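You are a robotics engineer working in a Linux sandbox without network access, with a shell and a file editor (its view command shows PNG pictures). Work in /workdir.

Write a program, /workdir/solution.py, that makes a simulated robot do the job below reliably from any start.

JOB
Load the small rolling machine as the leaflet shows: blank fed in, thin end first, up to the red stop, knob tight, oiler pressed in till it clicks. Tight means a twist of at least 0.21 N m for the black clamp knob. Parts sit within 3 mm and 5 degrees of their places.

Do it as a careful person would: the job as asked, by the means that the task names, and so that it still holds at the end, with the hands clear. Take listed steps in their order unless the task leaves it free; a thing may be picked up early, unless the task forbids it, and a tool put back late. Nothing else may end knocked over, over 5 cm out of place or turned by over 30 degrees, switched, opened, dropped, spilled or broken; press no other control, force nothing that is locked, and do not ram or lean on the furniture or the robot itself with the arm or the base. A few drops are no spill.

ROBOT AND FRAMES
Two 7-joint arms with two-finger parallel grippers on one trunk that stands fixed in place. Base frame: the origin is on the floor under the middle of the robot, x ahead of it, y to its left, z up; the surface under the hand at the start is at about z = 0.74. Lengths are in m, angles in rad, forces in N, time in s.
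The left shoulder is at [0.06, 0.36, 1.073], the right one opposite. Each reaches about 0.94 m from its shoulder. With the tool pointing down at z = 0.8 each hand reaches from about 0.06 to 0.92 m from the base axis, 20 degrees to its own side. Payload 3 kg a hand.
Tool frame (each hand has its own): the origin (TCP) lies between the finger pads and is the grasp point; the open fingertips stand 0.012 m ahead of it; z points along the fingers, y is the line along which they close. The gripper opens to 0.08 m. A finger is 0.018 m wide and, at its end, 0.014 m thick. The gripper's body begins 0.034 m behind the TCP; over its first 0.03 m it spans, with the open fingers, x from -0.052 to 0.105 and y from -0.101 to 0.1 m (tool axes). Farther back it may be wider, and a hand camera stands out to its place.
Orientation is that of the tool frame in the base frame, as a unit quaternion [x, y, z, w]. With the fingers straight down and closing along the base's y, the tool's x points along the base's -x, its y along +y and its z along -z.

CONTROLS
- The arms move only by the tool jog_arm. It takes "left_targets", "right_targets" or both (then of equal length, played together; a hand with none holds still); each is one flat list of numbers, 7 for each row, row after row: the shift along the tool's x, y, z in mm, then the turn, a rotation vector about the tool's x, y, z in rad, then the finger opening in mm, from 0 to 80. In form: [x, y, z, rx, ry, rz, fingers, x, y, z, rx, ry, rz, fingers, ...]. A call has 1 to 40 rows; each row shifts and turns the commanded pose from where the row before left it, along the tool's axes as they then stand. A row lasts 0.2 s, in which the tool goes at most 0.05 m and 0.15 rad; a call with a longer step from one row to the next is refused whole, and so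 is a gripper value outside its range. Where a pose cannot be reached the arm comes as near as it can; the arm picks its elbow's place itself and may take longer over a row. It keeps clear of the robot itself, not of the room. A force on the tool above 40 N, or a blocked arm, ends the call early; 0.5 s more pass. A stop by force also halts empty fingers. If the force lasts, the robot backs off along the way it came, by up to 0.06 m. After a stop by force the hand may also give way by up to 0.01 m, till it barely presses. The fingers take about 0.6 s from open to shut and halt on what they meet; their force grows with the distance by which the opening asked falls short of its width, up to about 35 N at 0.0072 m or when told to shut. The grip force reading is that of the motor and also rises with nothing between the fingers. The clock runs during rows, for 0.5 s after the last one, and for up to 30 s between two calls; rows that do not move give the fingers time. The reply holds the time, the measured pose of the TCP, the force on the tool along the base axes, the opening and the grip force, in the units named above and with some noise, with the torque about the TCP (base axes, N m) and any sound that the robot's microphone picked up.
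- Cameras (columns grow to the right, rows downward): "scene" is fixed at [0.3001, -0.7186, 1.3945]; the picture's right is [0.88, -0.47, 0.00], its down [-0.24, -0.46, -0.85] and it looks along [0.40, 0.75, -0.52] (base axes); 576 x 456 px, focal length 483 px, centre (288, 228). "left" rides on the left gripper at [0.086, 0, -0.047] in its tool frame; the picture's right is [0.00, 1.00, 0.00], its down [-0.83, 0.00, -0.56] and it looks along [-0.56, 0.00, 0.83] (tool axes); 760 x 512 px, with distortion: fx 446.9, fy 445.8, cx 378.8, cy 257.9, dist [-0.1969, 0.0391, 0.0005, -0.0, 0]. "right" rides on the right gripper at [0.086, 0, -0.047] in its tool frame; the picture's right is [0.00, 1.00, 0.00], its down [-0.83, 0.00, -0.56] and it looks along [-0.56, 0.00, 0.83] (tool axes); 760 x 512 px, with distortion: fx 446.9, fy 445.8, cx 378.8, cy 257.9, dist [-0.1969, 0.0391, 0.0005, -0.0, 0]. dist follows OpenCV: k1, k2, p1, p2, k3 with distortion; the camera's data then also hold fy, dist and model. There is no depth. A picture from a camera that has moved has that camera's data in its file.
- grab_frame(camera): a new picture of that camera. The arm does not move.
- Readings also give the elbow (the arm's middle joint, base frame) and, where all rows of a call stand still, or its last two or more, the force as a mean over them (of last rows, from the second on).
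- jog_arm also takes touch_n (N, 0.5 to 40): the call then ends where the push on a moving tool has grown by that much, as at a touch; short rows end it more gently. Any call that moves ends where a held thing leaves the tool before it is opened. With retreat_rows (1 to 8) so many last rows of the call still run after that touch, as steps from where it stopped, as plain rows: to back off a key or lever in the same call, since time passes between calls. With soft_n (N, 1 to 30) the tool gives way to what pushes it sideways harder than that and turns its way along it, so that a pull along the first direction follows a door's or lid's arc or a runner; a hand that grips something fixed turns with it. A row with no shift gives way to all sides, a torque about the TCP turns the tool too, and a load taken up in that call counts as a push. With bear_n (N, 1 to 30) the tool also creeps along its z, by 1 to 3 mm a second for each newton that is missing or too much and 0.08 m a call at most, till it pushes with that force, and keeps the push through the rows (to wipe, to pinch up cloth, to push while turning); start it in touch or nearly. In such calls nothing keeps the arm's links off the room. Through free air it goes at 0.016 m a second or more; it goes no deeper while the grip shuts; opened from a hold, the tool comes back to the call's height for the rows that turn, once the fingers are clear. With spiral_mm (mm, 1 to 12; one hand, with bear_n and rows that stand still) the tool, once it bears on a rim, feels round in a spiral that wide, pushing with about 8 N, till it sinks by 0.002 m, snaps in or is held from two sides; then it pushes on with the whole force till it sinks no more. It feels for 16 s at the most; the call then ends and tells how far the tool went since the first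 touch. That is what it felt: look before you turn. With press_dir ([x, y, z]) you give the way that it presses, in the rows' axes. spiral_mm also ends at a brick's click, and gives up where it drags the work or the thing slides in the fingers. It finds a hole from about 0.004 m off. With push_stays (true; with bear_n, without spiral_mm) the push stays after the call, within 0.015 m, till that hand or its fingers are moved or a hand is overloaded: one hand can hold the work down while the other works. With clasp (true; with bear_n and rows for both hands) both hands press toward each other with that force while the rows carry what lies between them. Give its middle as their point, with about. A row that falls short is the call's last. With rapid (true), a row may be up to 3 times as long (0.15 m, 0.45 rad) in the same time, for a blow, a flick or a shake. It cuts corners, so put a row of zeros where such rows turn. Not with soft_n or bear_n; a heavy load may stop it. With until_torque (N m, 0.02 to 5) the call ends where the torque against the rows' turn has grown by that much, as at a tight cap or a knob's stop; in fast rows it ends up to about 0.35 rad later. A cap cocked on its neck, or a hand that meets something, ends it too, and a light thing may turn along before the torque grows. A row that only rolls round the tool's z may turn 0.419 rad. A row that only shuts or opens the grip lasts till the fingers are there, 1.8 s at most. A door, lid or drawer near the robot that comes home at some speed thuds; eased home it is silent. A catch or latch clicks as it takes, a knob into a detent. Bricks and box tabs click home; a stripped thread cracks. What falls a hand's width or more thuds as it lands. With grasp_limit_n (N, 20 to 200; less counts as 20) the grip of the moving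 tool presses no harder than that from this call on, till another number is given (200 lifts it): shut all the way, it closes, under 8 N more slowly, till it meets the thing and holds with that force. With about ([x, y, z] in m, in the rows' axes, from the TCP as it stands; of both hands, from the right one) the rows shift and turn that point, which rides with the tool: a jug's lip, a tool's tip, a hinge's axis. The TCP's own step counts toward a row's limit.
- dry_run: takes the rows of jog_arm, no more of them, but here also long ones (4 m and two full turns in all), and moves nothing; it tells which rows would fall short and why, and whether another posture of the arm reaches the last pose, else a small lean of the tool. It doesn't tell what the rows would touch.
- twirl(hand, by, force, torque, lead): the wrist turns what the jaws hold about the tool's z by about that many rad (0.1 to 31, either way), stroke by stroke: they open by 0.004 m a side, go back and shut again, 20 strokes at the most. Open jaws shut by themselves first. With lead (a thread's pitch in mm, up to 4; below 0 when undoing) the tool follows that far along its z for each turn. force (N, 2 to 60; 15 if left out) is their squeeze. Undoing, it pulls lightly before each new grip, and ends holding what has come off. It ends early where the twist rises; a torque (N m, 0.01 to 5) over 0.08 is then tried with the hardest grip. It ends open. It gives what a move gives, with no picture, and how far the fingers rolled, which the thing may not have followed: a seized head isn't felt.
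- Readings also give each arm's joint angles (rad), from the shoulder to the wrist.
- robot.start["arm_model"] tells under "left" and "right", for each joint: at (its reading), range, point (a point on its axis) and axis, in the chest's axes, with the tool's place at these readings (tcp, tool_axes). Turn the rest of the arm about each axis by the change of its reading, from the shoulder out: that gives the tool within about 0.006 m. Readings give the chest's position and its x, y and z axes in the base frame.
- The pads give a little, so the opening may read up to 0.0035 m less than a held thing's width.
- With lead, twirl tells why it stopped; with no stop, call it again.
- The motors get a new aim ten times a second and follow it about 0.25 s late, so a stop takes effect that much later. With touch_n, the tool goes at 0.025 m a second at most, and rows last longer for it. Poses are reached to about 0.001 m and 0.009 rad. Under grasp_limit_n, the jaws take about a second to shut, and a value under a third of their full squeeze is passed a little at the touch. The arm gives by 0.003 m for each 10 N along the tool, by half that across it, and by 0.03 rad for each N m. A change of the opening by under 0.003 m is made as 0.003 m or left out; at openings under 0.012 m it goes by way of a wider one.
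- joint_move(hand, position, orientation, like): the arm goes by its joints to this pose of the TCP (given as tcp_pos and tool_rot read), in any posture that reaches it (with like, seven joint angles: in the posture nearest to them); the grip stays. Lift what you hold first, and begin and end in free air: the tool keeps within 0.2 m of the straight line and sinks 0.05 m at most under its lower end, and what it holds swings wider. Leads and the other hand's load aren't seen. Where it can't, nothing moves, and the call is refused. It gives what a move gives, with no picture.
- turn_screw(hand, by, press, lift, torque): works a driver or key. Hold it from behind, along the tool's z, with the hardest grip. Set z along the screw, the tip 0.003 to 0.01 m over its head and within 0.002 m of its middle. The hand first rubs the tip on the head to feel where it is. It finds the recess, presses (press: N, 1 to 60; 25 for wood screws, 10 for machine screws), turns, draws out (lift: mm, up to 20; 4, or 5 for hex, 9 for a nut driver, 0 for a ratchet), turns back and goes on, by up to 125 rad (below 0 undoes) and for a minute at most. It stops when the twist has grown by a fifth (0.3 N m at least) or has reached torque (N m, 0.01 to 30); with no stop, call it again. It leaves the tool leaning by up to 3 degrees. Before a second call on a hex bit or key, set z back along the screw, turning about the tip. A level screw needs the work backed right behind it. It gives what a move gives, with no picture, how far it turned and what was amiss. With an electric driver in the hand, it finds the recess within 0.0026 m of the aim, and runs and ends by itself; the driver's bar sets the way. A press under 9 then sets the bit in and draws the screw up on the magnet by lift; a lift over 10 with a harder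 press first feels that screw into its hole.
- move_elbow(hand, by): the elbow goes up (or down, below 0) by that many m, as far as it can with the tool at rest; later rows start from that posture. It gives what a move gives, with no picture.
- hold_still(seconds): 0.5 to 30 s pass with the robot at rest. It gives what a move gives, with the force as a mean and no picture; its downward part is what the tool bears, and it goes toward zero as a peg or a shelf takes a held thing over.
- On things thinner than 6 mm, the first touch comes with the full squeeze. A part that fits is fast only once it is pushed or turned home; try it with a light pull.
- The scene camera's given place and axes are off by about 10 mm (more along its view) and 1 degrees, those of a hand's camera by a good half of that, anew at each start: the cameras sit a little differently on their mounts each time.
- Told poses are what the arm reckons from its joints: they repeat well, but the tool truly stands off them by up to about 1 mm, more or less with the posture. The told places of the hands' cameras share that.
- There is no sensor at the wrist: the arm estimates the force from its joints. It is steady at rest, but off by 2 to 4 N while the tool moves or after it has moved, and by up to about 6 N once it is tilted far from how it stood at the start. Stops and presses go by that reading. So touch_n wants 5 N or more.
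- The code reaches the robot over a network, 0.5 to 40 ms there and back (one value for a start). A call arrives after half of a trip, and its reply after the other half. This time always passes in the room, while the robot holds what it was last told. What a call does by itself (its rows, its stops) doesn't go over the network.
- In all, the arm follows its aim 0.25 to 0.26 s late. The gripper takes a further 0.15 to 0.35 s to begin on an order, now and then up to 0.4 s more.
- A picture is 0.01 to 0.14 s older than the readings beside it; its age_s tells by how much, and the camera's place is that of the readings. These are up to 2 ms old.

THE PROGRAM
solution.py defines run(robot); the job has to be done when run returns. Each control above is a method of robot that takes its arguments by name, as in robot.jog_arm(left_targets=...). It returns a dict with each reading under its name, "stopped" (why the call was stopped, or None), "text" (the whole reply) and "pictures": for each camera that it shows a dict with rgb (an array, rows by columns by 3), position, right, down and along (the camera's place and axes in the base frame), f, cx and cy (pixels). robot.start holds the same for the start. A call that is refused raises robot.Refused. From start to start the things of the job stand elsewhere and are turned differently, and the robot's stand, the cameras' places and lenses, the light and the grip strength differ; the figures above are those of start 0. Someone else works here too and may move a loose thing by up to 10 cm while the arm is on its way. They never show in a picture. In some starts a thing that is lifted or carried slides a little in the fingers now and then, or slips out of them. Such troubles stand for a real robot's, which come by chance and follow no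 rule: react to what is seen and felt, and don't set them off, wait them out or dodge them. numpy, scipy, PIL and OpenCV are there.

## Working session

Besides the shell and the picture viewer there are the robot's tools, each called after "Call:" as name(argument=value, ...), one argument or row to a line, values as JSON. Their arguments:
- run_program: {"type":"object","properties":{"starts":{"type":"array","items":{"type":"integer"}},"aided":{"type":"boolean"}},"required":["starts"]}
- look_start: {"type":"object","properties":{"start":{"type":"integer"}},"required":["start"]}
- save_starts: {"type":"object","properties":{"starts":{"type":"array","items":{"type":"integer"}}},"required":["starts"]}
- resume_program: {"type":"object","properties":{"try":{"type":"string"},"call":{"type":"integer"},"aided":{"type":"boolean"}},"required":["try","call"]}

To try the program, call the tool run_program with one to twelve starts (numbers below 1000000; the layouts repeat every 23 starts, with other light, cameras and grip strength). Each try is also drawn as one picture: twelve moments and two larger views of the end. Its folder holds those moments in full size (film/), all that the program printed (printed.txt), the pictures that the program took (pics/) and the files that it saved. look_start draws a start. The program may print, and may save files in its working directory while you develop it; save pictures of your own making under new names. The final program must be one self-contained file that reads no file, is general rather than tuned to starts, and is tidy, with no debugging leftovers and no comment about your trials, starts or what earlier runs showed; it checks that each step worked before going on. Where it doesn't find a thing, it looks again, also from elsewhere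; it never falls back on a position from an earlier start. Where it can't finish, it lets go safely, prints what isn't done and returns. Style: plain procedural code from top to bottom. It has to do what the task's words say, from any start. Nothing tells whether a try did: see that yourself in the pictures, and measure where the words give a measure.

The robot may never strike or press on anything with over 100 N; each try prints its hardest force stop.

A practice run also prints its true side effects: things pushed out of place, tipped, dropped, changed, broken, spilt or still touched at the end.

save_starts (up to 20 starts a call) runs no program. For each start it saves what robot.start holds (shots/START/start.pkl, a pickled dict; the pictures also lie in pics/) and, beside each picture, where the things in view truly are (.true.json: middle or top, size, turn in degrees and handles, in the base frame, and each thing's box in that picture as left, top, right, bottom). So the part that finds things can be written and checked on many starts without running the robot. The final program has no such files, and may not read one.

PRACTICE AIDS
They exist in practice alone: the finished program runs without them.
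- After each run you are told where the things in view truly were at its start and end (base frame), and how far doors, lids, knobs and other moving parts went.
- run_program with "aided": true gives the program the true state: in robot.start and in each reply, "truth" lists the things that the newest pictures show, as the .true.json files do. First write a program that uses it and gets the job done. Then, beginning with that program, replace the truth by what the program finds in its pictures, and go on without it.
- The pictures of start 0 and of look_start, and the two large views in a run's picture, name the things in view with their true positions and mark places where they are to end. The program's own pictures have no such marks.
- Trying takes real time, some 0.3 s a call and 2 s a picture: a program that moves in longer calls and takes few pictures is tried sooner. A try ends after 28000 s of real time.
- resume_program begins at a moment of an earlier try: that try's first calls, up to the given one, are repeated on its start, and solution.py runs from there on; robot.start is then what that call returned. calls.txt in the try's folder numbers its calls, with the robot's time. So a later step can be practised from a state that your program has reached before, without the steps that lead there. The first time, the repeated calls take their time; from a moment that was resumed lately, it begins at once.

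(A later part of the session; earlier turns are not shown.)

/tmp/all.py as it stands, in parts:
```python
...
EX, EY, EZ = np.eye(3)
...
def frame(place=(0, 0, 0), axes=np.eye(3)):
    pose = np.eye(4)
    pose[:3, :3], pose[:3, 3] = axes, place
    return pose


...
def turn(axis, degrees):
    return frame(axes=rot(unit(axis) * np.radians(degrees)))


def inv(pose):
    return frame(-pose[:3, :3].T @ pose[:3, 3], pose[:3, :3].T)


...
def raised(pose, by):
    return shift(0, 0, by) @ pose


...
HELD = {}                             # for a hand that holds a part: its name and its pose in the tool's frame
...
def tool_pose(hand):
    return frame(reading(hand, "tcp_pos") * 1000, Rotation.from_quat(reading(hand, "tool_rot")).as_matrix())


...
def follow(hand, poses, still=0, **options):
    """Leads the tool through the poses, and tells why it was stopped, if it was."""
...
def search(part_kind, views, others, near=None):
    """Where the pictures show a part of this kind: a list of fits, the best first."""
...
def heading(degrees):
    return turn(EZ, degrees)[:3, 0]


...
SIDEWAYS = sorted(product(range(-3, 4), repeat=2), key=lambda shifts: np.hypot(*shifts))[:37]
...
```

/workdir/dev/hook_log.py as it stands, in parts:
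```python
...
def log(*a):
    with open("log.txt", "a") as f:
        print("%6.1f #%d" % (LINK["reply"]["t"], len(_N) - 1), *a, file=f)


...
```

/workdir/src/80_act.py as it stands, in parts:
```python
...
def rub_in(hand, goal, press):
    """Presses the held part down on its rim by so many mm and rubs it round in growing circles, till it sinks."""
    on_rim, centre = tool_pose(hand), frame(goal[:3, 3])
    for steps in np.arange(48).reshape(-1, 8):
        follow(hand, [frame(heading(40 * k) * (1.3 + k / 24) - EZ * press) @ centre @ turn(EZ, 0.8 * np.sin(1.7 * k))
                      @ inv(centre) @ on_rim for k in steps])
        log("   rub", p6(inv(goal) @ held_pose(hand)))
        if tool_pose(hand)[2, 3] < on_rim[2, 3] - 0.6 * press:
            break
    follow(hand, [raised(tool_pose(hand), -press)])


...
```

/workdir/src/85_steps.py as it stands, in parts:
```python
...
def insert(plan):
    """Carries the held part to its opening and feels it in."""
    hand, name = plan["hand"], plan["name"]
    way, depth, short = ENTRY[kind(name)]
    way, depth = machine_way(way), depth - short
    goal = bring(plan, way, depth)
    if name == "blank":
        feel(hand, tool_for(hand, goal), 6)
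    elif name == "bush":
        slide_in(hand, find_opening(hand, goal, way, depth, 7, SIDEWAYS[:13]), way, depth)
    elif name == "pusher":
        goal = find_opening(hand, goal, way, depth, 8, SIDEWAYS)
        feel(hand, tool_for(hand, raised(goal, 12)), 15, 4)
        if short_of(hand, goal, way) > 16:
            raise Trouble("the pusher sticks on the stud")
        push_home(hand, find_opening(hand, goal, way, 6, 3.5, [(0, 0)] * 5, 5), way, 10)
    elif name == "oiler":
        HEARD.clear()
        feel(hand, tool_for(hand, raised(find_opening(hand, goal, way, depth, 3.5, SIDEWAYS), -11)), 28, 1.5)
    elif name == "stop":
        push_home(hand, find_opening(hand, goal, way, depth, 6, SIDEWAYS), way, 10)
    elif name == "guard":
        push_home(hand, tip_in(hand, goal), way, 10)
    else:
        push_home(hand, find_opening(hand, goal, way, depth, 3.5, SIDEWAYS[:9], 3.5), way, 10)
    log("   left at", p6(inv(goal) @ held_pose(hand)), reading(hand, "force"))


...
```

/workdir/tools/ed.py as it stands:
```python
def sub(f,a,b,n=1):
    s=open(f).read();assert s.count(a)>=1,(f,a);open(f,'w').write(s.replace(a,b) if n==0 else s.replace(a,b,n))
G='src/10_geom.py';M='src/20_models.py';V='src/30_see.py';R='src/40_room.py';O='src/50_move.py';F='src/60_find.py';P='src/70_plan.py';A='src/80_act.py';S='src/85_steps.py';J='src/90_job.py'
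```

Call:
resume_program(
  try="059_start96",
  call=188,
)

```text
start 96: the program ran to its end; ended at 1223 s after 729 calls; force stops 0; side effects: pusher block is still touched; picture: runs/061_start96/film.png
truly, at the start (base frame, m): green vee rest middle [0.615, 0.011, 0.769], turned 96.0 degrees; green vee rest middle [0.682, -0.006, 0.769], turned -17.0 degrees; red depth stop middle [0.623, 0.295, 0.796], turned -88.0 degrees; bronze guide bush middle [0.603, 0.123, 0.756], turned -5.0 degrees; short steel blank middle [0.735, -0.07, 0.766], turned -90.0 degrees; blue pusher block middle [0.608, -0.194, 0.774], turned 151.0 degrees; clear die guard middle [0.826, -0.313, 0.803], turned -70.0 degrees; black clamp knob middle [0.601, -0.108, 0.752], turned -7.0 degrees; brass drip oiler middle [0.673, 0.123, 0.752], turned -47.0 degrees
truly, at the end (base frame, m): green vee rest middle [0.835, -0.048, 0.785], turned 90.0 degrees; green vee rest middle [0.835, 0.048, 0.785], turned 90.0 degrees; red depth stop middle [0.835, 0.238, 0.812], turned 91.0 degrees; bronze guide bush middle [0.835, 0.137, 0.81], turned -90.0 degrees; short steel blank middle [0.835, 0.078, 0.81], turned -90.0 degrees; blue pusher block middle [0.846, -0.1, 0.794], turned -90.0 degrees; clear die guard middle [0.826, -0.313, 0.803], turned -70.0 degrees; black clamp knob middle [0.593, -0.08, 0.752], turned 1.0 degrees; brass drip oiler middle [0.673, 0.123, 0.752], turned -47.0 degrees; leaflet middle [1.138, -0.057, 0.873], turned -91.0 degrees
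0 {'F': 'X', 'B': 2, 'G': 2}
1 {'F': 'X', 'B': 'X', 'G': 'X'}
2 {'F': 'X', 'B': 'X', 'G': 'X'}
3 {'F': 'X', 'B': 'X', 'G': 'X'}
4 {'F': 'X', 'B': 'X', 'G': 'X'}
5 {'F': 'X', 'B': 'X', 'G': 'X'}
pusher: the pusher has slipped out of the fingers
0 {'F': 'X', 'B': 1, 'G': 'X'}
1 {'F': 'X', 'B': 1, 'G': 'X'}
2 {'F': 'X', 'B': 'X', 'G': 'X'}
3 {'F': 'X', 'B': 'X', 'G': 'X'}
4 {'F': 'X', 'B': 'X', 'G': 'X'}
5 {'F': 'X', 'B': 'X', 'G': 0}
6 {'F': 'X', 'B': 1, 'G': 'X'}
7 {'F': 'X', 'B': 'X', 'G': 'X'}
8 {'F': 'X', 'B': 0, 'G': 'X'}
9 {'F': 1, 'B': 'X', 'G': 'X'}
10 {'F': 'X', 'B': 1, 'G': 1}
11 {'F': 'X', 'B': 'X', 'G': 'X'}
reached ['knob\n']
```

```bash
cd /workdir; grep -E "trial|left at|regrip|peck" runs/061_start96/log.txt | cut -c1-130
```

```text
 377.9 #217    peck [0 0] False in 10.7 [ 0.02 -0.59 65.33 -0.26 -0.03  0.07] [-0.8  1.1 -2. ]
 383.5 #220    peck [0 0] True in 1.0 [-0.17 -0.18  5.01 -0.15 -0.15  0.09] [-1.5  1.2 -0.8]
 395.4 #228    left at [-0.17  0.64  0.46  0.05 -0.27 -0.1 ] [-2.8  0.1  4.9]
 403.2 #236    regrip [ 0.41 -1.33  4.26 -0.62 -0.5  -0.05]
 408.2 #241    regrip [-0.42 -1.06  4.06 -0.53 -0.45 -0.06]
 412.6 #246    regrip [ 0.16 -1.36  3.53 -1.27 -0.55 -0.16]
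 413.7 #247 trial 0 F [ 0.4 -1.1  0.  -0.3 -0.5] h0 4.2 3 False [ 0.16 -1.47  3.53 -1.38 -0.55 -0.18]
 422.0 #253 trial 0 B [ 0.4 -1.1  0.  -0.3 -0.5] h0 3.8 2 True [ 0.02 -0.45  0.07  0.33 -0.06 -0.13]
 434.9 #264 trial 0 G [ 0.4 -1.1  0.  -0.3 -0.5] h0 4.2 2 True [ 0.65 -0.01  1.    0.6  -0.24 -0.14]
 442.7 #272    regrip [-0.45 -0.78  4.01 -0.98  0.02 -0.58]
 447.0 #277    regrip [-0.3  -1.02  4.16 -1.06  0.03 -0.58]
 451.7 #282    regrip [-0.15 -1.03  4.07 -1.18 -0.1  -0.47]
 452.9 #283 trial 1 F [-0.6  0.6 -0.5 -0.5  0.6] h0 3.9 3 False [-0.15 -1.2   4.07 -1.5  -0.1  -0.64]
 462.9 #290 trial 1 B [-0.6  0.6 -0.5 -0.5  0.6] h0 5.5 3 False [-0.66 -0.52  3.02 -0.33  0.84  0.28]
 472.9 #297 trial 1 G [-0.6  0.6 -0.5 -0.5  0.6] h0 6.1 3 False [-0.49 -0.4   5.55 -0.37  0.73  0.39]
 480.7 #305    regrip [-0.38  0.4   4.62  0.41 -0.19 -0.19]
 485.6 #310    regrip [ 0.25  0.51  3.91  0.12 -0.65 -0.12]
 490.0 #315    regrip [ 0.9  -0.03  3.05 -0.07 -1.33 -0.15]
 491.4 #316 trial 2 F [-0.4 -0.6 -0.1  0.6  0.5] h0 7.3 3 False [ 1.48  0.09  2.95 -0.2  -1.69 -0.05]
 501.4 #323 trial 2 B [-0.4 -0.6 -0.1  0.6  0.5] h0 5.7 3 False [ 0.06 -0.1   3.03  0.44 -0.63  0.99]
 511.8 #330 trial 2 G [-0.4 -0.6 -0.1  0.6  0.5] h0 4.6 3 False [-0.2   0.25  3.42  0.88 -0.51  0.37]
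 519.9 #338    regrip [ 0.63 -0.28  6.94 -0.42 -1.78  0.03]
 525.5 #343    regrip [ 1.62 -0.44  6.31 -0.99 -2.94 -0.06]
 531.1 #348    regrip [ 2.6  -0.71  5.36 -1.04 -4.35  0.05]
 532.6 #349 trial 3 F [ 0.5 -0.7 -0.   0.2 -0.5] h0 5.6 3 False [ 3.3  -0.51  5.23 -1.04 -4.8   0.05]
 542.6 #356 trial 3 B [ 0.5 -0.7 -0.   0.2 -0.5] h0 9.3 3 False [ 2.48 -0.62  8.32 -0.19 -3.4   0.43]
 552.6 #363 trial 3 G [ 0.5 -0.7 -0.   0.2 -0.5] h0 8.7 3 False [ 2.77 -0.61  6.65 -0.49 -3.73  0.84]
 560.4 #371    regrip [ 2.43 -0.96  8.   -0.94 -3.97  0.29]
 565.9 #376    regrip [ 0.34 -0.7  11.75 -0.65 -0.6   0.65]
 571.0 #381    regrip [-26.9   -0.44  28.37  -0.59  29.     0.4 ]
 574.1 #382 trial 4 F [-0.7 -0.2  0.5 -0.5  0.2] h0 9.4 3 False [-26.52  -0.21  28.16  -0.69  28.64   0.35]
 584.7 #389 trial 4 B [-0.7 -0.2  0.5 -0.5  0.2] h0 8.3 3 False [ 7.62  0.69  6.15 -0.53 -6.52  1.04]
 595.0 #396 trial 4 G [-0.7 -0.2  0.5 -0.5  0.2] h0 8.6 3 False [10.99  0.52  7.15 -0.76 -6.49  0.97]
 602.7 #404    regrip [ 9.48  0.13  7.61 -0.58 -6.78  0.02]
 608.6 #409    regrip [ 11.52   0.23   6.44  -0.8  -11.37   0.05]
 613.6 #414    regrip [ 14.63   0.38   6.94  -0.3  -14.51   0.17]
 614.6 #415 trial 5 F [ 0.5 -0.5  0.5  0.4 -0.6] h0 9.4 3 False [ 15.16   0.36   7.11  -0.5  -14.92   0.05]
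 624.7 #422 trial 5 B [ 0.5 -0.5  0.5  0.4 -0.6] h0 10.1 3 False [ 2.86  1.09  9.71  1.59 -4.52  1.26]
 634.8 #429 trial 5 G [ 0.5 -0.5  0.5  0.4 -0.6] h0 10.1 3 False [ 2.39  1.61 10.28  1.82 -4.15  0.84]
 643.1 #437    regrip [ 4.16  1.35 10.34  0.89 -5.46 -0.32]
 648.5 #442    regrip [ 10.57   1.4    9.44   1.41 -11.3   -0.44]
 654.1 #447    regrip [ 17.37   2.33   9.35   1.95 -17.74  -0.41]
 655.3 #448 trial 6 F [-0.1 -0.5  0.  -0.1 -0.4] h0 11.0 3 False [ 17.79   2.03   9.65   1.8  -18.15  -0.37]
 709.6 #479    peck [0 0] False in 10.0 [ 0.9   0.59 65.97  0.07 -0.    0.36] [-2.6  1.1 -2.2]
 715.4 #482    peck [0 0] True in 0.9 [ 0.5   0.65  5.07  0.05 -0.    0.48] [-1.5 -0.5 -1.7]
 732.0 #493    peck [0 0] True in 0.8 [ 0.56  0.67  5.22  0.24  0.25 -0.18] [-1.2 -0.4 -1.2]
 748.5 #504    peck [0 0] True in -0.7 [ 0.45  0.76  6.67  0.17  0.4  -0.05] [-1.8  0.  -3.9]
 762.7 #513    left at [ 0.08  0.61  0.52 -0.21  0.73 -0.29] [-8.4 -3.5  6.2]
 770.9 #521    regrip [ 0.41 -0.19  3.87 -0.06 -1.84 -0.  ]
 776.3 #526    regrip [ 0.44  0.    3.81 -0.09 -1.83  0.12]
 781.3 #531    regrip [ 0.68  0.1   4.05  0.01 -2.03  0.28]
 782.5 #532 trial 0 F [ 0.4 -1.1  0.  -0.3 -0.5] h0 5.8 3 False [ 0.53  0.06  4.2  -0.22 -1.81  0.24]
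 788.6 #537 trial 0 B [ 0.4 -1.1  0.  -0.3 -0.5] h0 4.6 1 True [ 1.53  0.18 -0.06  0.69 -1.09  0.14]
 804.0 #549 trial 0 G [ 0.4 -1.1  0.  -0.3 -0.5] h0 4.8 3 False [-0.08  0.16  4.51  0.43  0.1   0.75]
 812.1 #557    regrip [-1.39 -0.27  3.77 -0.    1.15  0.1 ]
 817.1 #562    regrip [-1.2  -0.07  3.88 -0.09  0.84  0.17]
 821.5 #567    regrip [-0.6  -0.12  4.31  0.05  0.29  0.4 ]
 822.8 #568 trial 1 F [-0.6  0.6 -0.5 -0.5  0.6] h0 4.5 3 False [ 0.02 -0.05  4.09  0.14 -0.3   0.54]
 829.0 #573 trial 1 B [-0.6  0.6 -0.5 -0.5  0.6] h0 4.9 1 True [ 0.46 -0.22  2.05  0.41 -0.92 -0.25]
 844.3 #585 trial 1 G [-0.6  0.6 -0.5 -0.5  0.6] h0 5.1 3 False [ 0.19 -0.3   4.37  0.09 -0.16  0.84]
 851.8 #593    regrip [ 0.36 -0.32  4.04  0.29 -1.19  0.87]
 856.8 #598    regrip [-0.11 -0.26  4.25  0.02 -0.89  1.25]
 862.3 #603    regrip [-0.16 -0.29  3.7   0.09 -1.11  1.39]
 863.6 #604 trial 2 F [-0.4 -0.6 -0.1  0.6  0.5] h0 4.2 3 False [ 1.53  0.35  3.42  0.4  -2.52  1.11]
 873.9 #611 trial 2 B [-0.4 -0.6 -0.1  0.6  0.5] h0 6.8 3 False [ 2.22 -0.44  4.17  0.48 -1.98  2.52]
 884.1 #618 trial 2 G [-0.4 -0.6 -0.1  0.6  0.5] h0 5.7 3 False [ 1.74 -0.44  4.63  0.42 -1.8   2.49]
 892.4 #626    regrip [-0.83 -1.33  4.21 -0.91 -0.15  1.41]
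 898.0 #631    regrip [-0.34 -0.76  4.57 -0.61 -0.27  2.39]
 903.1 #636    regrip [-0.39 -0.61  4.58 -0.17 -0.24  3.59]
 904.5 #637 trial 3 F [ 0.5 -0.7 -0.   0.2 -0.5] h0 6.8 3 False [ 2.25 -0.2   3.98  0.07 -2.6   3.94]
 915.2 #644 trial 3 B [ 0.5 -0.7 -0.   0.2 -0.5] h0 4.3 3 False [ 5.42 -0.26  3.55  0.25 -4.97  3.02]
 925.8 #651 trial 3 G [ 0.5 -0.7 -0.   0.2 -0.5] h0 5.0 3 False [ 5.21  0.05  4.56  0.23 -5.05  3.08]
 933.5 #659    regrip [-0.95 -1.06  6.88 -1.13 -0.02  3.06]
 938.4 #664    regrip [-1.34 -1.18  8.47 -1.37 -0.28  5.53]
 943.7 #669    regrip [-0.78 -1.52  8.77 -1.34 -0.44  7.56]
 945.1 #670 trial 4 F [-0.7 -0.2  0.5 -0.5  0.2] h0 6.4 3 False [-0.51 -1.4   8.69 -1.25 -0.76  7.63]
 955.3 #677 trial 4 B [-0.7 -0.2  0.5 -0.5  0.2] h0 8.3 3 False [-1.8   0.27  8.49 -0.22  0.45  0.96]
 964.0 #684 trial 4 G [-0.7 -0.2  0.5 -0.5  0.2] h0 8.4 3 False [-0.94  0.4   7.05 -1.   -0.32 -0.07]
 971.2 #692    regrip [-0.4   0.99  5.56  0.51 -1.78  0.27]
 976.1 #697    regrip [-0.46  0.84  4.72  0.29 -1.78  0.45]
 980.8 #702    regrip [-0.29  0.81  4.77  0.26 -1.93  0.45]
 982.2 #703 trial 5 F [ 0.5 -0.5  0.5  0.4 -0.6] h0 8.7 3 False [-0.29  0.81  4.77  0.26 -1.93  0.45]
 991.7 #710 trial 5 B [ 0.5 -0.5  0.5  0.4 -0.6] h0 5.8 3 False [-0.28  0.51  2.75  0.46 -1.44  0.57]
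 996.2 #714 trial 5 G [ 0.5 -0.5  0.5  0.4 -0.6] h0 2.0 0 True [-0.62  0.83  1.97  0.58 -0.5   0.45]
1009.0 #727    regrip [-0.78 -0.93  3.33 -0.08 -0.45  0.16]
1013.6 #732    regrip [-0.68 -0.86  3.38  0.09 -0.61  0.07]
1018.4 #737    regrip [-0.67 -0.8   3.35  0.16 -0.65  0.1 ]
1019.5 #738 trial 6 F [-0.1 -0.5  0.  -0.1 -0.4] h0 4.4 3 False [-0.67 -0.8   3.35  0.16 -0.65  0.1 ]
1025.8 #743 trial 6 B [-0.1 -0.5  0.  -0.1 -0.4] h0 3.7 1 True [ 0.24  0.16  0.38  0.89 -0.33 -0.24]
1040.9 #755 trial 6 G [-0.1 -0.5  0.  -0.1 -0.4] h0 4.2 3 False [-0.88 -0.39  2.88  0.3   0.88  0.82]
1047.8 #763    regrip [ 0.28 -0.33  3.89 -0.17 -1.33 -0.09]
1052.2 #768    regrip [ 0.39 -0.26  3.46  0.04 -1.44 -0.19]
1056.7 #773    regrip [ 0.31 -0.23  3.42  0.07 -1.44 -0.19]
1057.7 #774 trial 7 F [-0.5  1.  -0.2 -0.4  0.2] h0 7.0 3 False [ 0.31 -0.15  3.42  0.16 -1.44 -0.06]
1067.7 #781 trial 7 B [-0.5  1.  -0.2 -0.4  0.2] h0 5.1 3 False [-1.14  0.49  3.57  0.38  1.    0.43]
1077.9 #788 trial 7 G [-0.5  1.  -0.2 -0.4  0.2] h0 4.9 3 False [-1.82  0.04  4.69 -0.08  1.35  0.52]
1085.6 #796    regrip [-0.78 -0.34  4.45 -0.26  0.32 -0.51]
1090.9 #801    regrip [-1.3  -0.44  3.73 -0.06  1.32 -0.45]
1096.3 #806    regrip [-1.43 -0.68  3.65  0.01  1.43 -0.34]
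1097.6 #807 trial 8 F [-1.1  0.4 -0.3 -0.2  0.4] h0 4.4 3 False [-1.43 -0.68  3.65  0.01  1.43 -0.34]
1101.7 #811 trial 8 B [-1.1  0.4 -0.3 -0.2  0.4] h0 0.0 0 True [-0.47 -0.22  0.03 -0.45  0.39 -0.33]
1116.5 #823 trial 8 G [-1.1  0.4 -0.3 -0.2  0.4] h0 5.8 3 False [-1.61  0.12  5.13  0.13  1.47  0.2 ]
1124.5 #831    regrip [-0.93 -0.71 -0.24 -0.81  0.09 -0.32]
1124.5 #831 trial 9 F [-0.9 -0.  -0.3 -0.6  0.5] h0 3.2 1 True [-0.93 -0.71 -0.24 -0.81  0.09 -0.32]
1139.8 #843 trial 9 B [-0.9 -0.  -0.3 -0.6  0.5] h0 6.8 3 False [-1.45 -0.24  3.84 -0.27  1.23  0.38]
1150.2 #850 trial 9 G [-0.9 -0.  -0.3 -0.6  0.5] h0 4.1 3 False [-1.52 -0.12  3.7   0.1   1.35  0.11]
1156.9 #858    regrip [-0.25  0.47  4.26  0.52 -0.16 -0.11]
1161.5 #863    regrip [-0.52  0.61  4.09  0.72 -0.06 -0.25]
1166.1 #868    regrip [-0.6   0.68  4.12  0.81 -0.16 -0.15]
1167.4 #869 trial 10 F [ 1.   0.6 -0.2  0.5 -0.1] h0 4.4 3 False [-0.6   0.74  4.13  0.94 -0.16 -0.24]
1173.4 #874 trial 10 B [ 1.   0.6 -0.2  0.5 -0.1] h0 4.5 1 True [-0.04  0.22  1.95  0.98 -0.28 -0.57]
1184.2 #884 trial 10 G [ 1.   0.6 -0.2  0.5 -0.1] h0 4.4 1 True [-0.01  0.11  2.16  1.25 -0.62 -0.21]
1191.3 #892    regrip [-0.79  0.11  4.03  0.62  0.29 -0.62]
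1196.0 #897    regrip [-0.9   0.16  3.93  0.81  0.15 -0.48]
1200.8 #902    regrip [-0.81 -0.02  4.15  0.82  0.03 -0.41]
1201.8 #903 trial 11 F [ 0.9 -0.4 -0.3  0.3  0.2] h0 4.7 3 False [-0.81 -0.    4.15  0.93  0.03 -0.39]
1212.3 #910 trial 11 B [ 0.9 -0.4 -0.3  0.3  0.2] h0 4.4 3 False [-1.04 -0.12  3.3   0.36  1.15  0.3 ]
1222.7 #917 trial 11 G [ 0.9 -0.4 -0.3  0.3  0.2] h0 4.2 3 False [-1.33 -0.4   3.11  0.89  1.    0.33]
```

```bash
cd /workdir && cat > /tmp/d2.py <<'EOF'
import re,glob,numpy as np
np.set_printoptions(suppress=True,precision=2,linewidth=200)
for d in sorted(glob.glob('/workdir/runs/0[45]*/log.txt')):
    L=open(d).read().split('\n');cur=None;first=None;n=0;grip=None
    for i,l in enumerate(L):
        m=re.search(r' grip ([\d.]+) (\d+) ',l)
        if m: grip=m[2];n=0;first=None;last=None;tries=0
        m=re.search(r'in hand (.*?) (True|False|\d)',l)
        if m: cur=m[1]
        if cur!='pusher': continue
        m=re.search(r'peck .* in (-?[\d.]+) \[(.*?)\]',l)
        if m:
            p=np.array(m[2].split(),float)
            if p[2]<20:
                tries+=1;last=p
                if first is None: first=p
        m=re.search(r' rub \[(.*?)\]',l)
        if m: last=np.array(m[1].split(),float);n+=1
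        if ('left at' in l or 'TROUBLE' in l) and first is not None:
            print(d.split('/')[-2],grip,'tries',tries,'rubs',n,'first',first,'last',last,'!' if 'TROUBLE' in l else '');first=None
EOF
python /tmp/d2.py
```

```text
042_start47 36 tries 1 rubs 3 first [-0.2  -0.03  4.83 -0.04  0.08 -0.11] last [ 0.67  0.35  0.59  0.04 -0.6   0.36] 
042_start53 50 tries 1 rubs 1 first [-0.62 -0.21  4.69  0.24  0.04 -0.17] last [-0.38  0.09  0.39  0.65 -0.21 -0.42] 
042_start61 50 tries 1 rubs 1 first [ 0.21  0.18  4.18 -0.13 -0.16 -0.34] last [ 0.41  0.48 -0.42 -0.13 -0.16 -0.75] 
049_start69 50 tries 3 rubs 13 first [ 0.34 -0.19  4.12 -0.3  -0.08  0.12] last [ 0.6   0.27  0.06  0.24  0.05 -0.58] 
049_start69 50 tries 1 rubs 2 first [ 0.11 -0.24  4.04  0.11 -0.05 -0.14] last [-0.04 -0.01 -0.35  0.35 -0.31 -0.  ] 
049_start70 36 tries 2 rubs 6 first [ 0.78 -0.29  4.75 -0.08 -0.24 -0.05] last [ 0.14  0.15  0.48 -0.02 -0.12 -0.4 ] 
049_start73 36 tries 1 rubs 0 first [ 0.9   0.05  0.77 -0.17 -0.29  0.2 ] last [ 0.9   0.05  0.77 -0.17 -0.29  0.2 ] 
049_start74 36 tries 1 rubs 0 first [-0.17  0.16  0.65 -0.03 -0.07  0.11] last [-0.17  0.16  0.65 -0.03 -0.07  0.11] 
049_start75 36 tries 1 rubs 0 first [-0.32 -0.04  0.43 -0.21  0.04 -0.13] last [-0.32 -0.04  0.43 -0.21  0.04 -0.13] 
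049_start76 50 tries 1 rubs 1 first [ 0.39 -0.41  3.97 -0.3   0.01 -0.04] last [ 0.11 -0.03 -0.23 -0.22  0.09 -0.37] 
056_start77 36 tries 1 rubs 3 first [-0.23 -0.77  4.1  -0.15  0.18  0.01] last [-1.11 -0.52 -0.02  0.05  0.06  0.38] 
056_start78 36 tries 1 rubs 1 first [-0.3  -0.03  4.68  0.22  0.03 -0.02] last [-0.2  -0.19  0.28  0.24  0.03 -0.13] 
056_start79 36 tries 1 rubs 0 first [ 0.08  0.36  0.55  0.26  0.07 -0.01] last [ 0.08  0.36  0.55  0.26  0.07 -0.01] 
056_start80 50 tries 2 rubs 6 first [ 0.56 -0.37  4.28 -0.02 -0.09 -0.2 ] last [ 0.34  0.14  0.65 -0.28 -0.26 -0.21] 
056_start81 50 tries 1 rubs 4 first [ 0.61  0.71  4.15  0.29 -0.04  0.25] last [ 0.11  0.24 -0.35  0.21 -0.05  0.58] 
056_start82 36 tries 1 rubs 0 first [-0.11  0.31  0.24  0.24  0.32 -0.23] last [-0.11  0.31  0.24  0.24  0.32 -0.23] 
056_start83 36 tries 1 rubs 1 first [-0.61 -0.52  4.75 -0.02  0.01 -0.15] last [-0.07 -0.36  0.48  0.   -0.33 -0.37] 
056_start84 50 tries 1 rubs 5 first [ 0.5   0.25  3.83 -0.05  0.   -0.1 ] last [ 0.1   0.53 -0.57 -0.37  0.   -0.35] 
057_start78 50 tries 5 rubs 11 first [-0.32  0.01 12.53 -0.15 -0.58 -0.41] last [-0.19  0.01  5.71  0.26 -0.51 -0.13] !
057_start78 36 tries 1 rubs 0 first [ 0.87 -0.05  0.76 -0.16 -0.07 -0.21] last [ 0.87 -0.05  0.76 -0.16 -0.07 -0.21] 
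058_start85 36 tries 1 rubs 1 first [-0.58 -0.53  4.86  0.05  0.19 -0.34] last [-0.04 -0.37  0.77  0.1  -0.26 -0.91] 
058_start86 50 tries 1 rubs 5 first [ 0.46  0.08  4.6   0.05 -0.03 -0.02] last [-0.16  0.69 -0.2  -0.35 -0.11 -0.35] 
058_start87 36 tries 1 rubs 0 first [ 0.29  0.04  0.42  0.05  0.25 -0.22] last [ 0.29  0.04  0.42  0.05  0.25 -0.22] 
058_start88 50 tries 1 rubs 1 first [-0.32  0.34  4.04 -0.02  0.21  0.23] last [-0.44  0.68 -0.16  0.22  0.13  0.07] 
058_start91 50 tries 1 rubs 0 first [ 0.14  0.08  1.05 -0.04  0.2   0.19] last [ 0.14  0.08  1.05 -0.04  0.2   0.19] 
058_start92 50 tries 1 rubs 6 first [-0.19 -0.31  3.85 -0.29 -0.06  0.27] last [ 0.46  0.83 -0.55 -0.46 -0.01 -0.29] 
059_start100 36 tries 1 rubs 6 first [ 0.24 -0.19  4.29 -0.02 -0.41 -0.15] last [ 0.1   0.01 -0.07 -0.21 -0.18 -0.62] 
059_start93 36 tries 5 rubs 30 first [-0.59 -0.15  4.98 -0.03  0.18  0.06] last [ 0.25  0.36  4.45 -0.27 -0.06 -0.51] !
059_start93 36 tries 1 rubs 5 first [0.28 0.63 4.97 0.1  0.14 0.11] last [-0.22  0.29  0.67 -0.47  0.14  0.06] 
059_start94 36 tries 1 rubs 2 first [-0.02  0.63  5.27  0.07 -0.13 -0.08] last [-0.52 -0.13  0.77  0.16 -0.13  0.15] 
059_start95 50 tries 2 rubs 7 first [ 0.53  0.86  4.    0.12 -0.08  0.04] last [-0.21  1.29 -0.45  0.38  0.27 -0.43] 
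059_start96 36 tries 5 rubs 25 first [ 0.54  0.07  5.32 -0.26 -0.16 -0.09] last [ 0.5   0.69  5.12 -0.28 -0.09 -0.66] !
059_start96 36 tries 1 rubs 5 first [ 0.22 -0.14  5.01  0.04 -0.05 -0.03] last [-0.98  0.18  0.61 -0.39 -0.05 -0.22] 
059_start97 36 tries 1 rubs 0 first [-0.19 -0.15  0.05  0.19 -0.21  0.08] last [-0.19 -0.15  0.05  0.19 -0.21  0.08] 
059_start98 36 tries 2 rubs 7 first [-0.15 -0.18  4.84  0.07 -0.14  0.27] last [ 0.17  0.13  0.03 -0.15  0.19 -0.33] 
```

```bash
cd /workdir && python - <<'EOF'
exec(open('tools/ed.py').read())
sub(A,'''    """Presses the held part down on its rim by so many mm and rubs it round in growing circles, till it sinks."""
    on_rim, centre = tool_pose(hand), frame(goal[:3, 3])
    for steps in np.arange(48).reshape(-1, 8):
        follow(hand, [frame(heading(40 * k) * (1.3 + k / 24) - EZ * press) @ centre @ turn(EZ, 0.8 * np.sin(1.7 * k))
                      @ inv(centre) @ on_rim for k in steps])
''','''    """Presses the held part down on its rim by so many mm and swings its foot round in growing circles, till it sinks."""
    arm = 100.0 if HELD[hand][0] == "pusher" else 1000.0    # the stud holds the pusher's top, so it has to tilt
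    on_rim, pivot = tool_pose(hand), frame(goal[:3, 3] + EZ * arm)
    for steps in np.arange(48).reshape(-1, 8):
        follow(hand, [raised(pivot, -press) @ turn(heading(40 * k), np.degrees((1.3 + k / 24) / arm))
                      @ turn(EZ, 0.8 * np.sin(1.7 * k)) @ inv(pivot) @ on_rim for k in steps])
''')
sub(S,'''6, 3.5, [(0, 0)] * 5, 5), way, 10)''','''6, 3.5, 0.7 * np.array(SIDEWAYS[:5]), 5), way, 10)''')
EOF
tools/lg 059_start95 "===== bush" 170 | head -75 | cut -c1-150;  tools/lg 059_start96 "===== guard" 170 | head -60 | cut -c1-150
```

```text
 180.9 #108 ===== bush call 108
 180.9 #108 plan bush via None bush right direct 4.0 detour inf
 190.7 #110 again bush 0.68 [606.51 -226.01 756.1 36.68 116.45 99.49] [2.39 0.03]
 190.7 #110 review oiler 0.65 [1.9 0.1]
 193.3 #112 again bush 0.58 [606.19 -225.9 756.45 36.55 116.52 99.58] [0.5 0.13]
 197.4 #115 down None [0.2 -0.42 0.05 0.15 -0.05 0.37] [0.3 -0.7 0.1]
 199.2 #116 grip 33.5 34 25.8 [0.5 -0.5 -0.7]
 199.2 #117 in hand bush False 0.82 [-0.94 -0.05 0.67 0. -0. -0.]
 202.2 #120 in hand bush True 0.91 [-0.03 0.01 0.02 -0. 0. -0.]
 205.4 #122 in hand bush True 0.87 [0.38 -0.07 0.3 -0. 0. 0.]
 205.4 #122 machine [-0.07 1.45 -0.01] [-0.01 0.01 -0.06]
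 205.4 #122 off [71.63 0.11]
 210.6 #126 in hand bush True 0.76 [0.05 0.02 -0.01 -0. 0. 0.]
 210.6 #126 machine [-0.14 1.46 -0.05] [-0.03 0.02 -0.09]
 210.6 #126 off [0.69 0.08]
 213.6 #128 peck [0 0] True in 3.1 [0.51 -14.89 0.23 -0.06 -0.08 -0.09] [-1.5 -1. -0.6]
 216.3 #130 peck [-1 0] True in 3.4 [0.94 -14.59 -0.41 -0.22 -0.05 -0.25] [0. -0.6 -1.5]
 218.8 #132 peck [0 -1] True in 2.8 [0.84 -15.19 -0.59 -0.14 -0.13 -0.26] [0.9 -1.2 -1.1]
 221.4 #134 peck [0 1] True in 3.8 [0.61 -14.19 0.13 -0.06 -0.08 -0.09] [-0.1 -0.4 -0.8]
 222.4 #136 in hand bush True 0.66 [0.07 -0.02 -0.05 -0. 0. 0.]
 225.5 #138 peck [1 0] True in 2.7 [0.52 -15.27 -0.67 -0.14 0. -0.08] [0.3 -1.2 -2.]
 228.2 #140 peck [-1 -1] True in 2.6 [0.22 -15.37 -0.37 -0.14 0. -0.08] [0.2 -2.4 -1.3]
 230.8 #142 peck [-1 1] True in 3.4 [0.12 -14.57 -0.17 -0.14 0. -0.08] [0.3 -1.6 -1.5]
 233.3 #144 peck [1 -1] True in 2.7 [-0.08 -15.27 -0.47 -0.14 0. -0.08] [0.5 -2.2 -1.1]
 235.9 #146 peck [1 1] True in 3.1 [0.05 -14.87 -0.47 -0.14 0.03 -0.24] [1. -1.5 -1.3]
 236.8 #148 in hand bush True 0.61 [0. -0.01 0.01 -0. 0. 0.]
 240.1 #150 peck [-2 0] True in 3.0 [0.8 -14.97 -0.21 -0.3 -0.1 -0.43] [0.5 -0.2 -1.6]
 242.8 #152 peck [0 -2] True in 2.7 [0.38 -15.27 -0.73 0.1 -0.21 -0.28] [0.9 -0.2 -2.]
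 245.7 #154 peck [0 2] True in 5.0 [0.28 -12.97 0.59 0.18 -0.29 -0.29] [0.4 -1.6 -0.1]
 248.3 #156 peck [2 0] True in 2.4 [0.08 -15.57 -0.63 0.1 -0.21 -0.28] [0.2 -0.8 -2.2]
 249.2 #157 TROUBLE the bush does not go into its place
 249.2 #157 ===== bush call 157
 253.8 #159 in hand bush True 0.88 [0.17 -0. -0.05 0. 0. 0.]
 253.8 #159 put back 0 0
 260.2 #161 in hand bush True 0.89 [-0.02 0.06 0.05 -0. 0. 0.]
 260.2 #161 machine [0. 0. -0.] [0. 0. 0.]
 260.2 #161 off [25.4 0.4]
 263.5 #165 in hand bush True 0.92 [0.03 0. 0.01 0. 0. 0.]
 263.5 #165 machine [0. 0. -0.] [0. 0. 0.]
 263.5 #165 off [0.62 0.2]
 272.0 #171 again bush 0.63 [648.33 100.21 756.47 1.61 98.93 -1.17] [2.76 1.51]
 272.0 #171 plan bush via None bush right direct 4.0 detour inf
 281.2 #173 again bush 0.67 [648.51 100.06 756.25 1.55 98.91 -1.11] [0.31 0.08]
 283.7 #175 again bush 0.65 [648.39 99.96 756.25 1.61 98.92 -1.17] [0.17 0.08]
 287.1 #178 down None [-0.29 0.44 0.45 -0.17 -0.06 0.02] [0.6 0.8 1.]
 288.9 #179 grip 33.5 34 26.0 [0.7 1.1 1.]
 288.9 #180 in hand bush False 0.68 [-0.58 -0.06 0.28 0. 0. 0.]
 292.0 #183 in hand bush True 0.91 [-0.01 0.01 0.05 0. 0. -0.]
 296.9 #185 in hand bush True 0.81 [-0. -0.07 -0.03 -0. -0. 0.]
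 296.9 #185 machine [-0.38 1.3 0.19] [-0.01 0.02 -0.03]
 296.9 #185 off [70.7 0.35]
 301.9 #189 in hand bush True 0.78 [0.1 0.01 0.02 0. 0. -0.]
 301.9 #189 machine [-0.36 1.47 0.] [-0.02 0.01 -0.06]
 301.9 #189 off [0.83 0.13]
 304.8 #191 peck [0 0] False in 9.8 [0.1 -8.15 -0.26 0.18 0.07 0.18] [1.3 -1.1 -1.2]
 306.3 #192 slide [0.26 0. 0.35 -0.19 -0.18 0.07] [1.6 -2. 0.6]
 306.3 #192 left at [0.26 0. 0.35 -0.19 -0.18 0.07] [1.6 -2. 0.6]
 311.7 #197 watch bush 0.65 [-0.1 0.8 -8.94 0.54 -0.72 -0.02]
 311.7 #197 ===== finish bush call 197
 314.5 #199 watch bush 0.59 [0.1 2.08 -7.96 0.9 0.89 0.01]
 323.6 #203 bush pushed None [0.01 0.33 -0.26] [-2.8 -11.7 0.8]
 328.5 #207 watch bush 0.61 [-0.04 0.93 0.91 0.53 0.03 0.01]
 328.5 #207 ===== blank call 207
 328.5 #207 chain 1 1
 328.5 #207 plan blank via guard guard None direct inf detour 5.5
 337.1 #209 again guard 0.73 [804.61 -563.42 739.67 0.01 0.01 170.87] [1.56 0.05]
 341.0 #212 down None [0.4 0.25 0.2 -0.22 0.23 -0.13] [0.1 0.6 0.8]
 342.8 #213 grip 23.2 24 26.2 [-0.1 -0.1 1.2]
 342.8 #214 in hand guard False 0.71 [-0.16 -0.02 0.16 0.11 -0.01 0.1]
 345.8 #217 in hand guard True 0.86 [-0.03 -0.01 0.01 -0.03 0.01 0.]
 351.6 #219 in hand guard True 0.18 [-0.95 -0.35 -0.87 -0.06 -0. -0.41]
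 351.6 #219 slid guard 0.84 [2.33 0.01 13.49 -0.24 -0.27 0.13]
 351.6 #219 machine [0. 0. -0.] [0. 0. 0.]
 351.6 #219 off [11.2 0.81]
 357.4 #223 in hand guard True 0.96 [0.01 -0. -0. -0.01 -0. -0.]
 868.8 #507 ===== guard call 507
 868.8 #507 chain 1 1
 868.8 #507 plan guard via None guard None direct inf detour 12.3
 876.9 #508 UNWIND [1.84 0.97 -2.31 2.63 0.68 1.36 -0.92]
 889.6 #513 again guard 0.77 [826.93 -313.39 740.77 0.01 0. 19.77] [0.6 0.25]
 893.2 #516 down None [-0.4 0.98 -0.27 0.06 0.12 -0.18] [-0.4 0.2 -0.4]
 894.5 #517 grip 23.400000000000002 24 34.3 [-0.4 0.1 -0.1]
 894.5 #518 in hand guard False 0.71 [-0.33 -0.22 0.18 0.35 -0. 0.21]
 897.4 #521 in hand guard True 0.94 [-0.01 -0. -0.01 -0.01 -0. 0.]
 901.1 #523 in hand guard True 0.93 [0.04 -0.01 -0. 0.02 -0.01 -0.01]
 901.1 #523 machine [0.6 0.13 0.08] [-0. 0. -0.02]
 901.1 #523 off [23.86 0.42]
 904.2 #527 in hand guard True 0.93 [0.01 0. -0.01 0. -0.01 -0.01]
 904.2 #527 machine [0.71 0.35 -0.19] [-0. 0. -0.01]
 904.2 #527 off [0.65 0.43]
 911.9 #533 again guard 0.74 [653.04 -252.73 740.14 -0.13 -0.09 90.4] [0.61 0.15]
 911.9 #533 plan guard via None guard left direct 7.7 detour inf
 923.7 #536 again guard 0.66 [651.84 -252.04 740.14 -0.13 -0.07 90.42] [1.38 0.02]
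 927.1 #539 down None [-0.19 1.19 -0.13 -0.21 0.04 0.14] [0.6 3.2 1.2]
 928.6 #540 grip 23.400000000000002 24 34.3 [0.8 2.6 1.6]
 928.6 #541 in hand guard False 0.81 [0.06 0.07 -0.14 0.1 -0.06 -0.2]
 931.6 #544 in hand guard True 0.95 [-0.01 0.01 -0. -0. -0.01 0.01]
 936.1 #546 in hand guard True 0.86 [0.04 -0.01 0. -0.01 0. 0.02]
 936.1 #546 machine [-0.24 -0.73 -0.85] [0.01 0.01 -0.1]
 936.1 #546 off [84.22 0.3]
 941.6 #550 in hand guard True 0.85 [0. -0.01 -0.01 0. 0. -0.]
 941.6 #550 machine [-0.41 -0.96 -0.7] [0.04 0.01 -0.08]
 941.6 #550 off [1.6 0.4]
 944.2 #552 tip 0 [0.35 -1.16 -3.58 -0.15 0.15 -0.21] [-1.1 3. 2.]
 946.4 #553 level [-1.07 -4.24 9.38 -0.38 0.4 -0.12] [-2.1 3.4 1.5]
 947.5 #554 righted [-0.53 -3.08 4.28 -0.49 0.33 -0.04] [-1.3 0.2 -0.4]
 949.8 #555 home True short 0.8 [-1.8 0.6 1.4]
 949.8 #556 in hand guard True 0.71 [0.25 0.13 -0.04 0.4 0.08 0.25]
 949.8 #556 left at [-0.42 -0.57 0.9 -0.01 0.39 -0.11] [-1.8 0.6 1.4]
 955.3 #561 watch guard 0.25 [-0.98 -3.13 2.16 0.22 0.29 -0.05]
 955.3 #561 TROUBLE the guard is not where it was left
 955.3 #561 ===== guard call 561
 970.2 #569 find guard 0.70 1064 [835.43 194.05 756.8 0.2 0.22 -0.02]
 970.2 #569 ===== finish guard call 569
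1027.6 #587 inspect front rest 0.78 [0.4 0.2]
1027.6 #587 inspect rear rest 0.79 [0.5 0.2]
1027.6 #587 inspect stop 0.54 [0.6 1.]
1027.6 #587 inspect bush 0.63 [0.3 0.7]
1027.6 #587 inspect blank 0.65 [1. 0.2]
1027.6 #587 inspect pusher 0.80 [0.4 0.2]
1027.6 #587 inspect knob 0.67 [0.6 6.6]
1027.6 #587 inspect oiler 0.54 [0.6 0.5]
1027.6 #587 inspect guard 0.63 [0.7 0.3]
```

```bash
cd /workdir && wc -l src/*.py && cat tools/build.sh && cat dev/hook_log.py && cat tools/ed.py
```

```text
   204 src/10_geom.py
   124 src/20_models.py
   294 src/30_see.py
   151 src/40_room.py
   212 src/50_move.py
   264 src/60_find.py
   237 src/70_plan.py
   529 src/80_act.py
   262 src/85_steps.py
   204 src/90_job.py
  2481 total
#!/bin/bash
# usage: build.sh [dev hook files...]  -> solution.py
cd /workdir; cat src/*.py "$@" > solution.py; python -c "import ast;ast.parse(open('solution.py').read())" && wc -l solution.py


import pickle as _pk, time as _tm
np.set_printoptions(suppress=True, precision=2, linewidth=200)
_N = [0]
_make_view = make_view
def make_view(hand, picture, tool, opening):
    v = _make_view(hand, picture, tool, opening)
    v["n"] = _N[0]
    pic = dict(picture); pic["rgb"] = cv2.imencode(".png", np.asarray(picture["rgb"]))[1]
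    _pk.dump(dict(hand=hand, picture=pic, tool=tool, opening=opening, TOLD=TOLD, MOUNT=MOUNT, SCENE={**SCENE, "ground": None}, PARTS=PARTS, HELD=HELD, BENCH_TINT=BENCH_TINT, JAWS=JAWS, SHOULDER=SHOULDER, LAST_SEEN=LAST_SEEN, AIM=AIM, DONE=DONE, t=LINK["reply"]["t"]), open("v%03d.pkl" % _N[0], "wb"))
    log("   [view %d %s]" % (_N[0], hand))
    _N[0] += 1
    return v


def log(*a):
    with open("log.txt", "a") as f:
        print("%6.1f #%d" % (LINK["reply"]["t"], len(_N) - 1), *a, file=f)


def p6(P):
    return np.r_[P[:3, 3], np.degrees(rotvec(P))]


_order = order
def order(control, **k):
    r = _order(control, **k)
    _N.append(0)
    with open("joints.txt", "a") as f:
        print(len(_N) - 1, *r["left_joint angles"], *r["right_joint angles"], *r["left_tcp_pos"], *r["right_tcp_pos"], *r["left_elbow"], *r["right_elbow"], file=f)
    extra = [l for l in r["text"].split("\n") if not l.startswith(("t:", "left_", "right_", "chest", "left joints allow", "right joints allow", "stops so far"))]
    if extra: log("      ~", control, " | ".join(extra).replace("the force on the tool changed by as much as was asked; the commanded pose now lies on the row's line, as far along as the tool got", "TOUCH")[:400], [x for x in r if not x.startswith(("left_", "right_", "chest", "left joints", "right joints", "stopped in")) and x not in ("t", "text", "stopped", "pictures", "truth", "stops so far")])
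    return r


_snap = snap
def snap(hand):
    r = LINK["robot"].grab_frame(camera=hand)
    _N.append(0)
    v = make_view(hand, r["pictures"][hand], tool_pose(hand), width(hand))
    if "truth" in r:
        T = r["truth"]
        _pk.dump(T, open("t%03d.pkl" % v["n"], "wb"))
    return v


def mark_(what):
    _pk.dump(dict(TOLD=TOLD, MOUNT=MOUNT, SCENE={**SCENE, "ground": None}, PARTS=PARTS, HELD=HELD, BENCH_TINT=BENCH_TINT, JAWS=JAWS, SHOULDER=SHOULDER, LAST_SEEN=LAST_SEEN, AIM=AIM, DONE=DONE), open("s%03d.pkl" % (len(_N) - 1), "wb"))
    log("=====", what, "call", len(_N) - 1)


def restore(robot, f, call=0):
    d = _pk.load(open(f, "rb"))
    for k in ("TOLD", "MOUNT", "SCENE", "PARTS", "HELD", "BENCH_TINT", "JAWS", "SHOULDER", "AIM", "LAST_SEEN"):
        if k in d:
            globals()[k].clear(); globals()[k].update(d[k])
    DONE[:] = d.get("DONE", [])
    SCENE["ground"] = height_map(surroundings(*PARTS))
    LINK.update(robot=robot, reply=robot.start)
    if not AIM:
        AIM.update({h: tool_pose(h) for h in JAWS})
    if not SHOULDER:
        SHOULDER.update(left=np.array([60, 360, 1073.]), right=np.array([60, -360, 1073.]))
    for h in HELD: JAWS[h] = 0.0
    _N.extend([0] * call)


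def glob_(run, f):
    import glob
    return glob.glob("/workdir/runs/%s*/%s" % (run, f))[0]
def sub(f,a,b,n=1):
    s=open(f).read();assert s.count(a)>=1,(f,a);open(f,'w').write(s.replace(a,b) if n==0 else s.replace(a,b,n))
G='src/10_geom.py';M='src/20_models.py';V='src/30_see.py';R='src/40_room.py';O='src/50_move.py';F='src/60_find.py';P='src/70_plan.py';A='src/80_act.py';S='src/85_steps.py';J='src/90_job.py'
```

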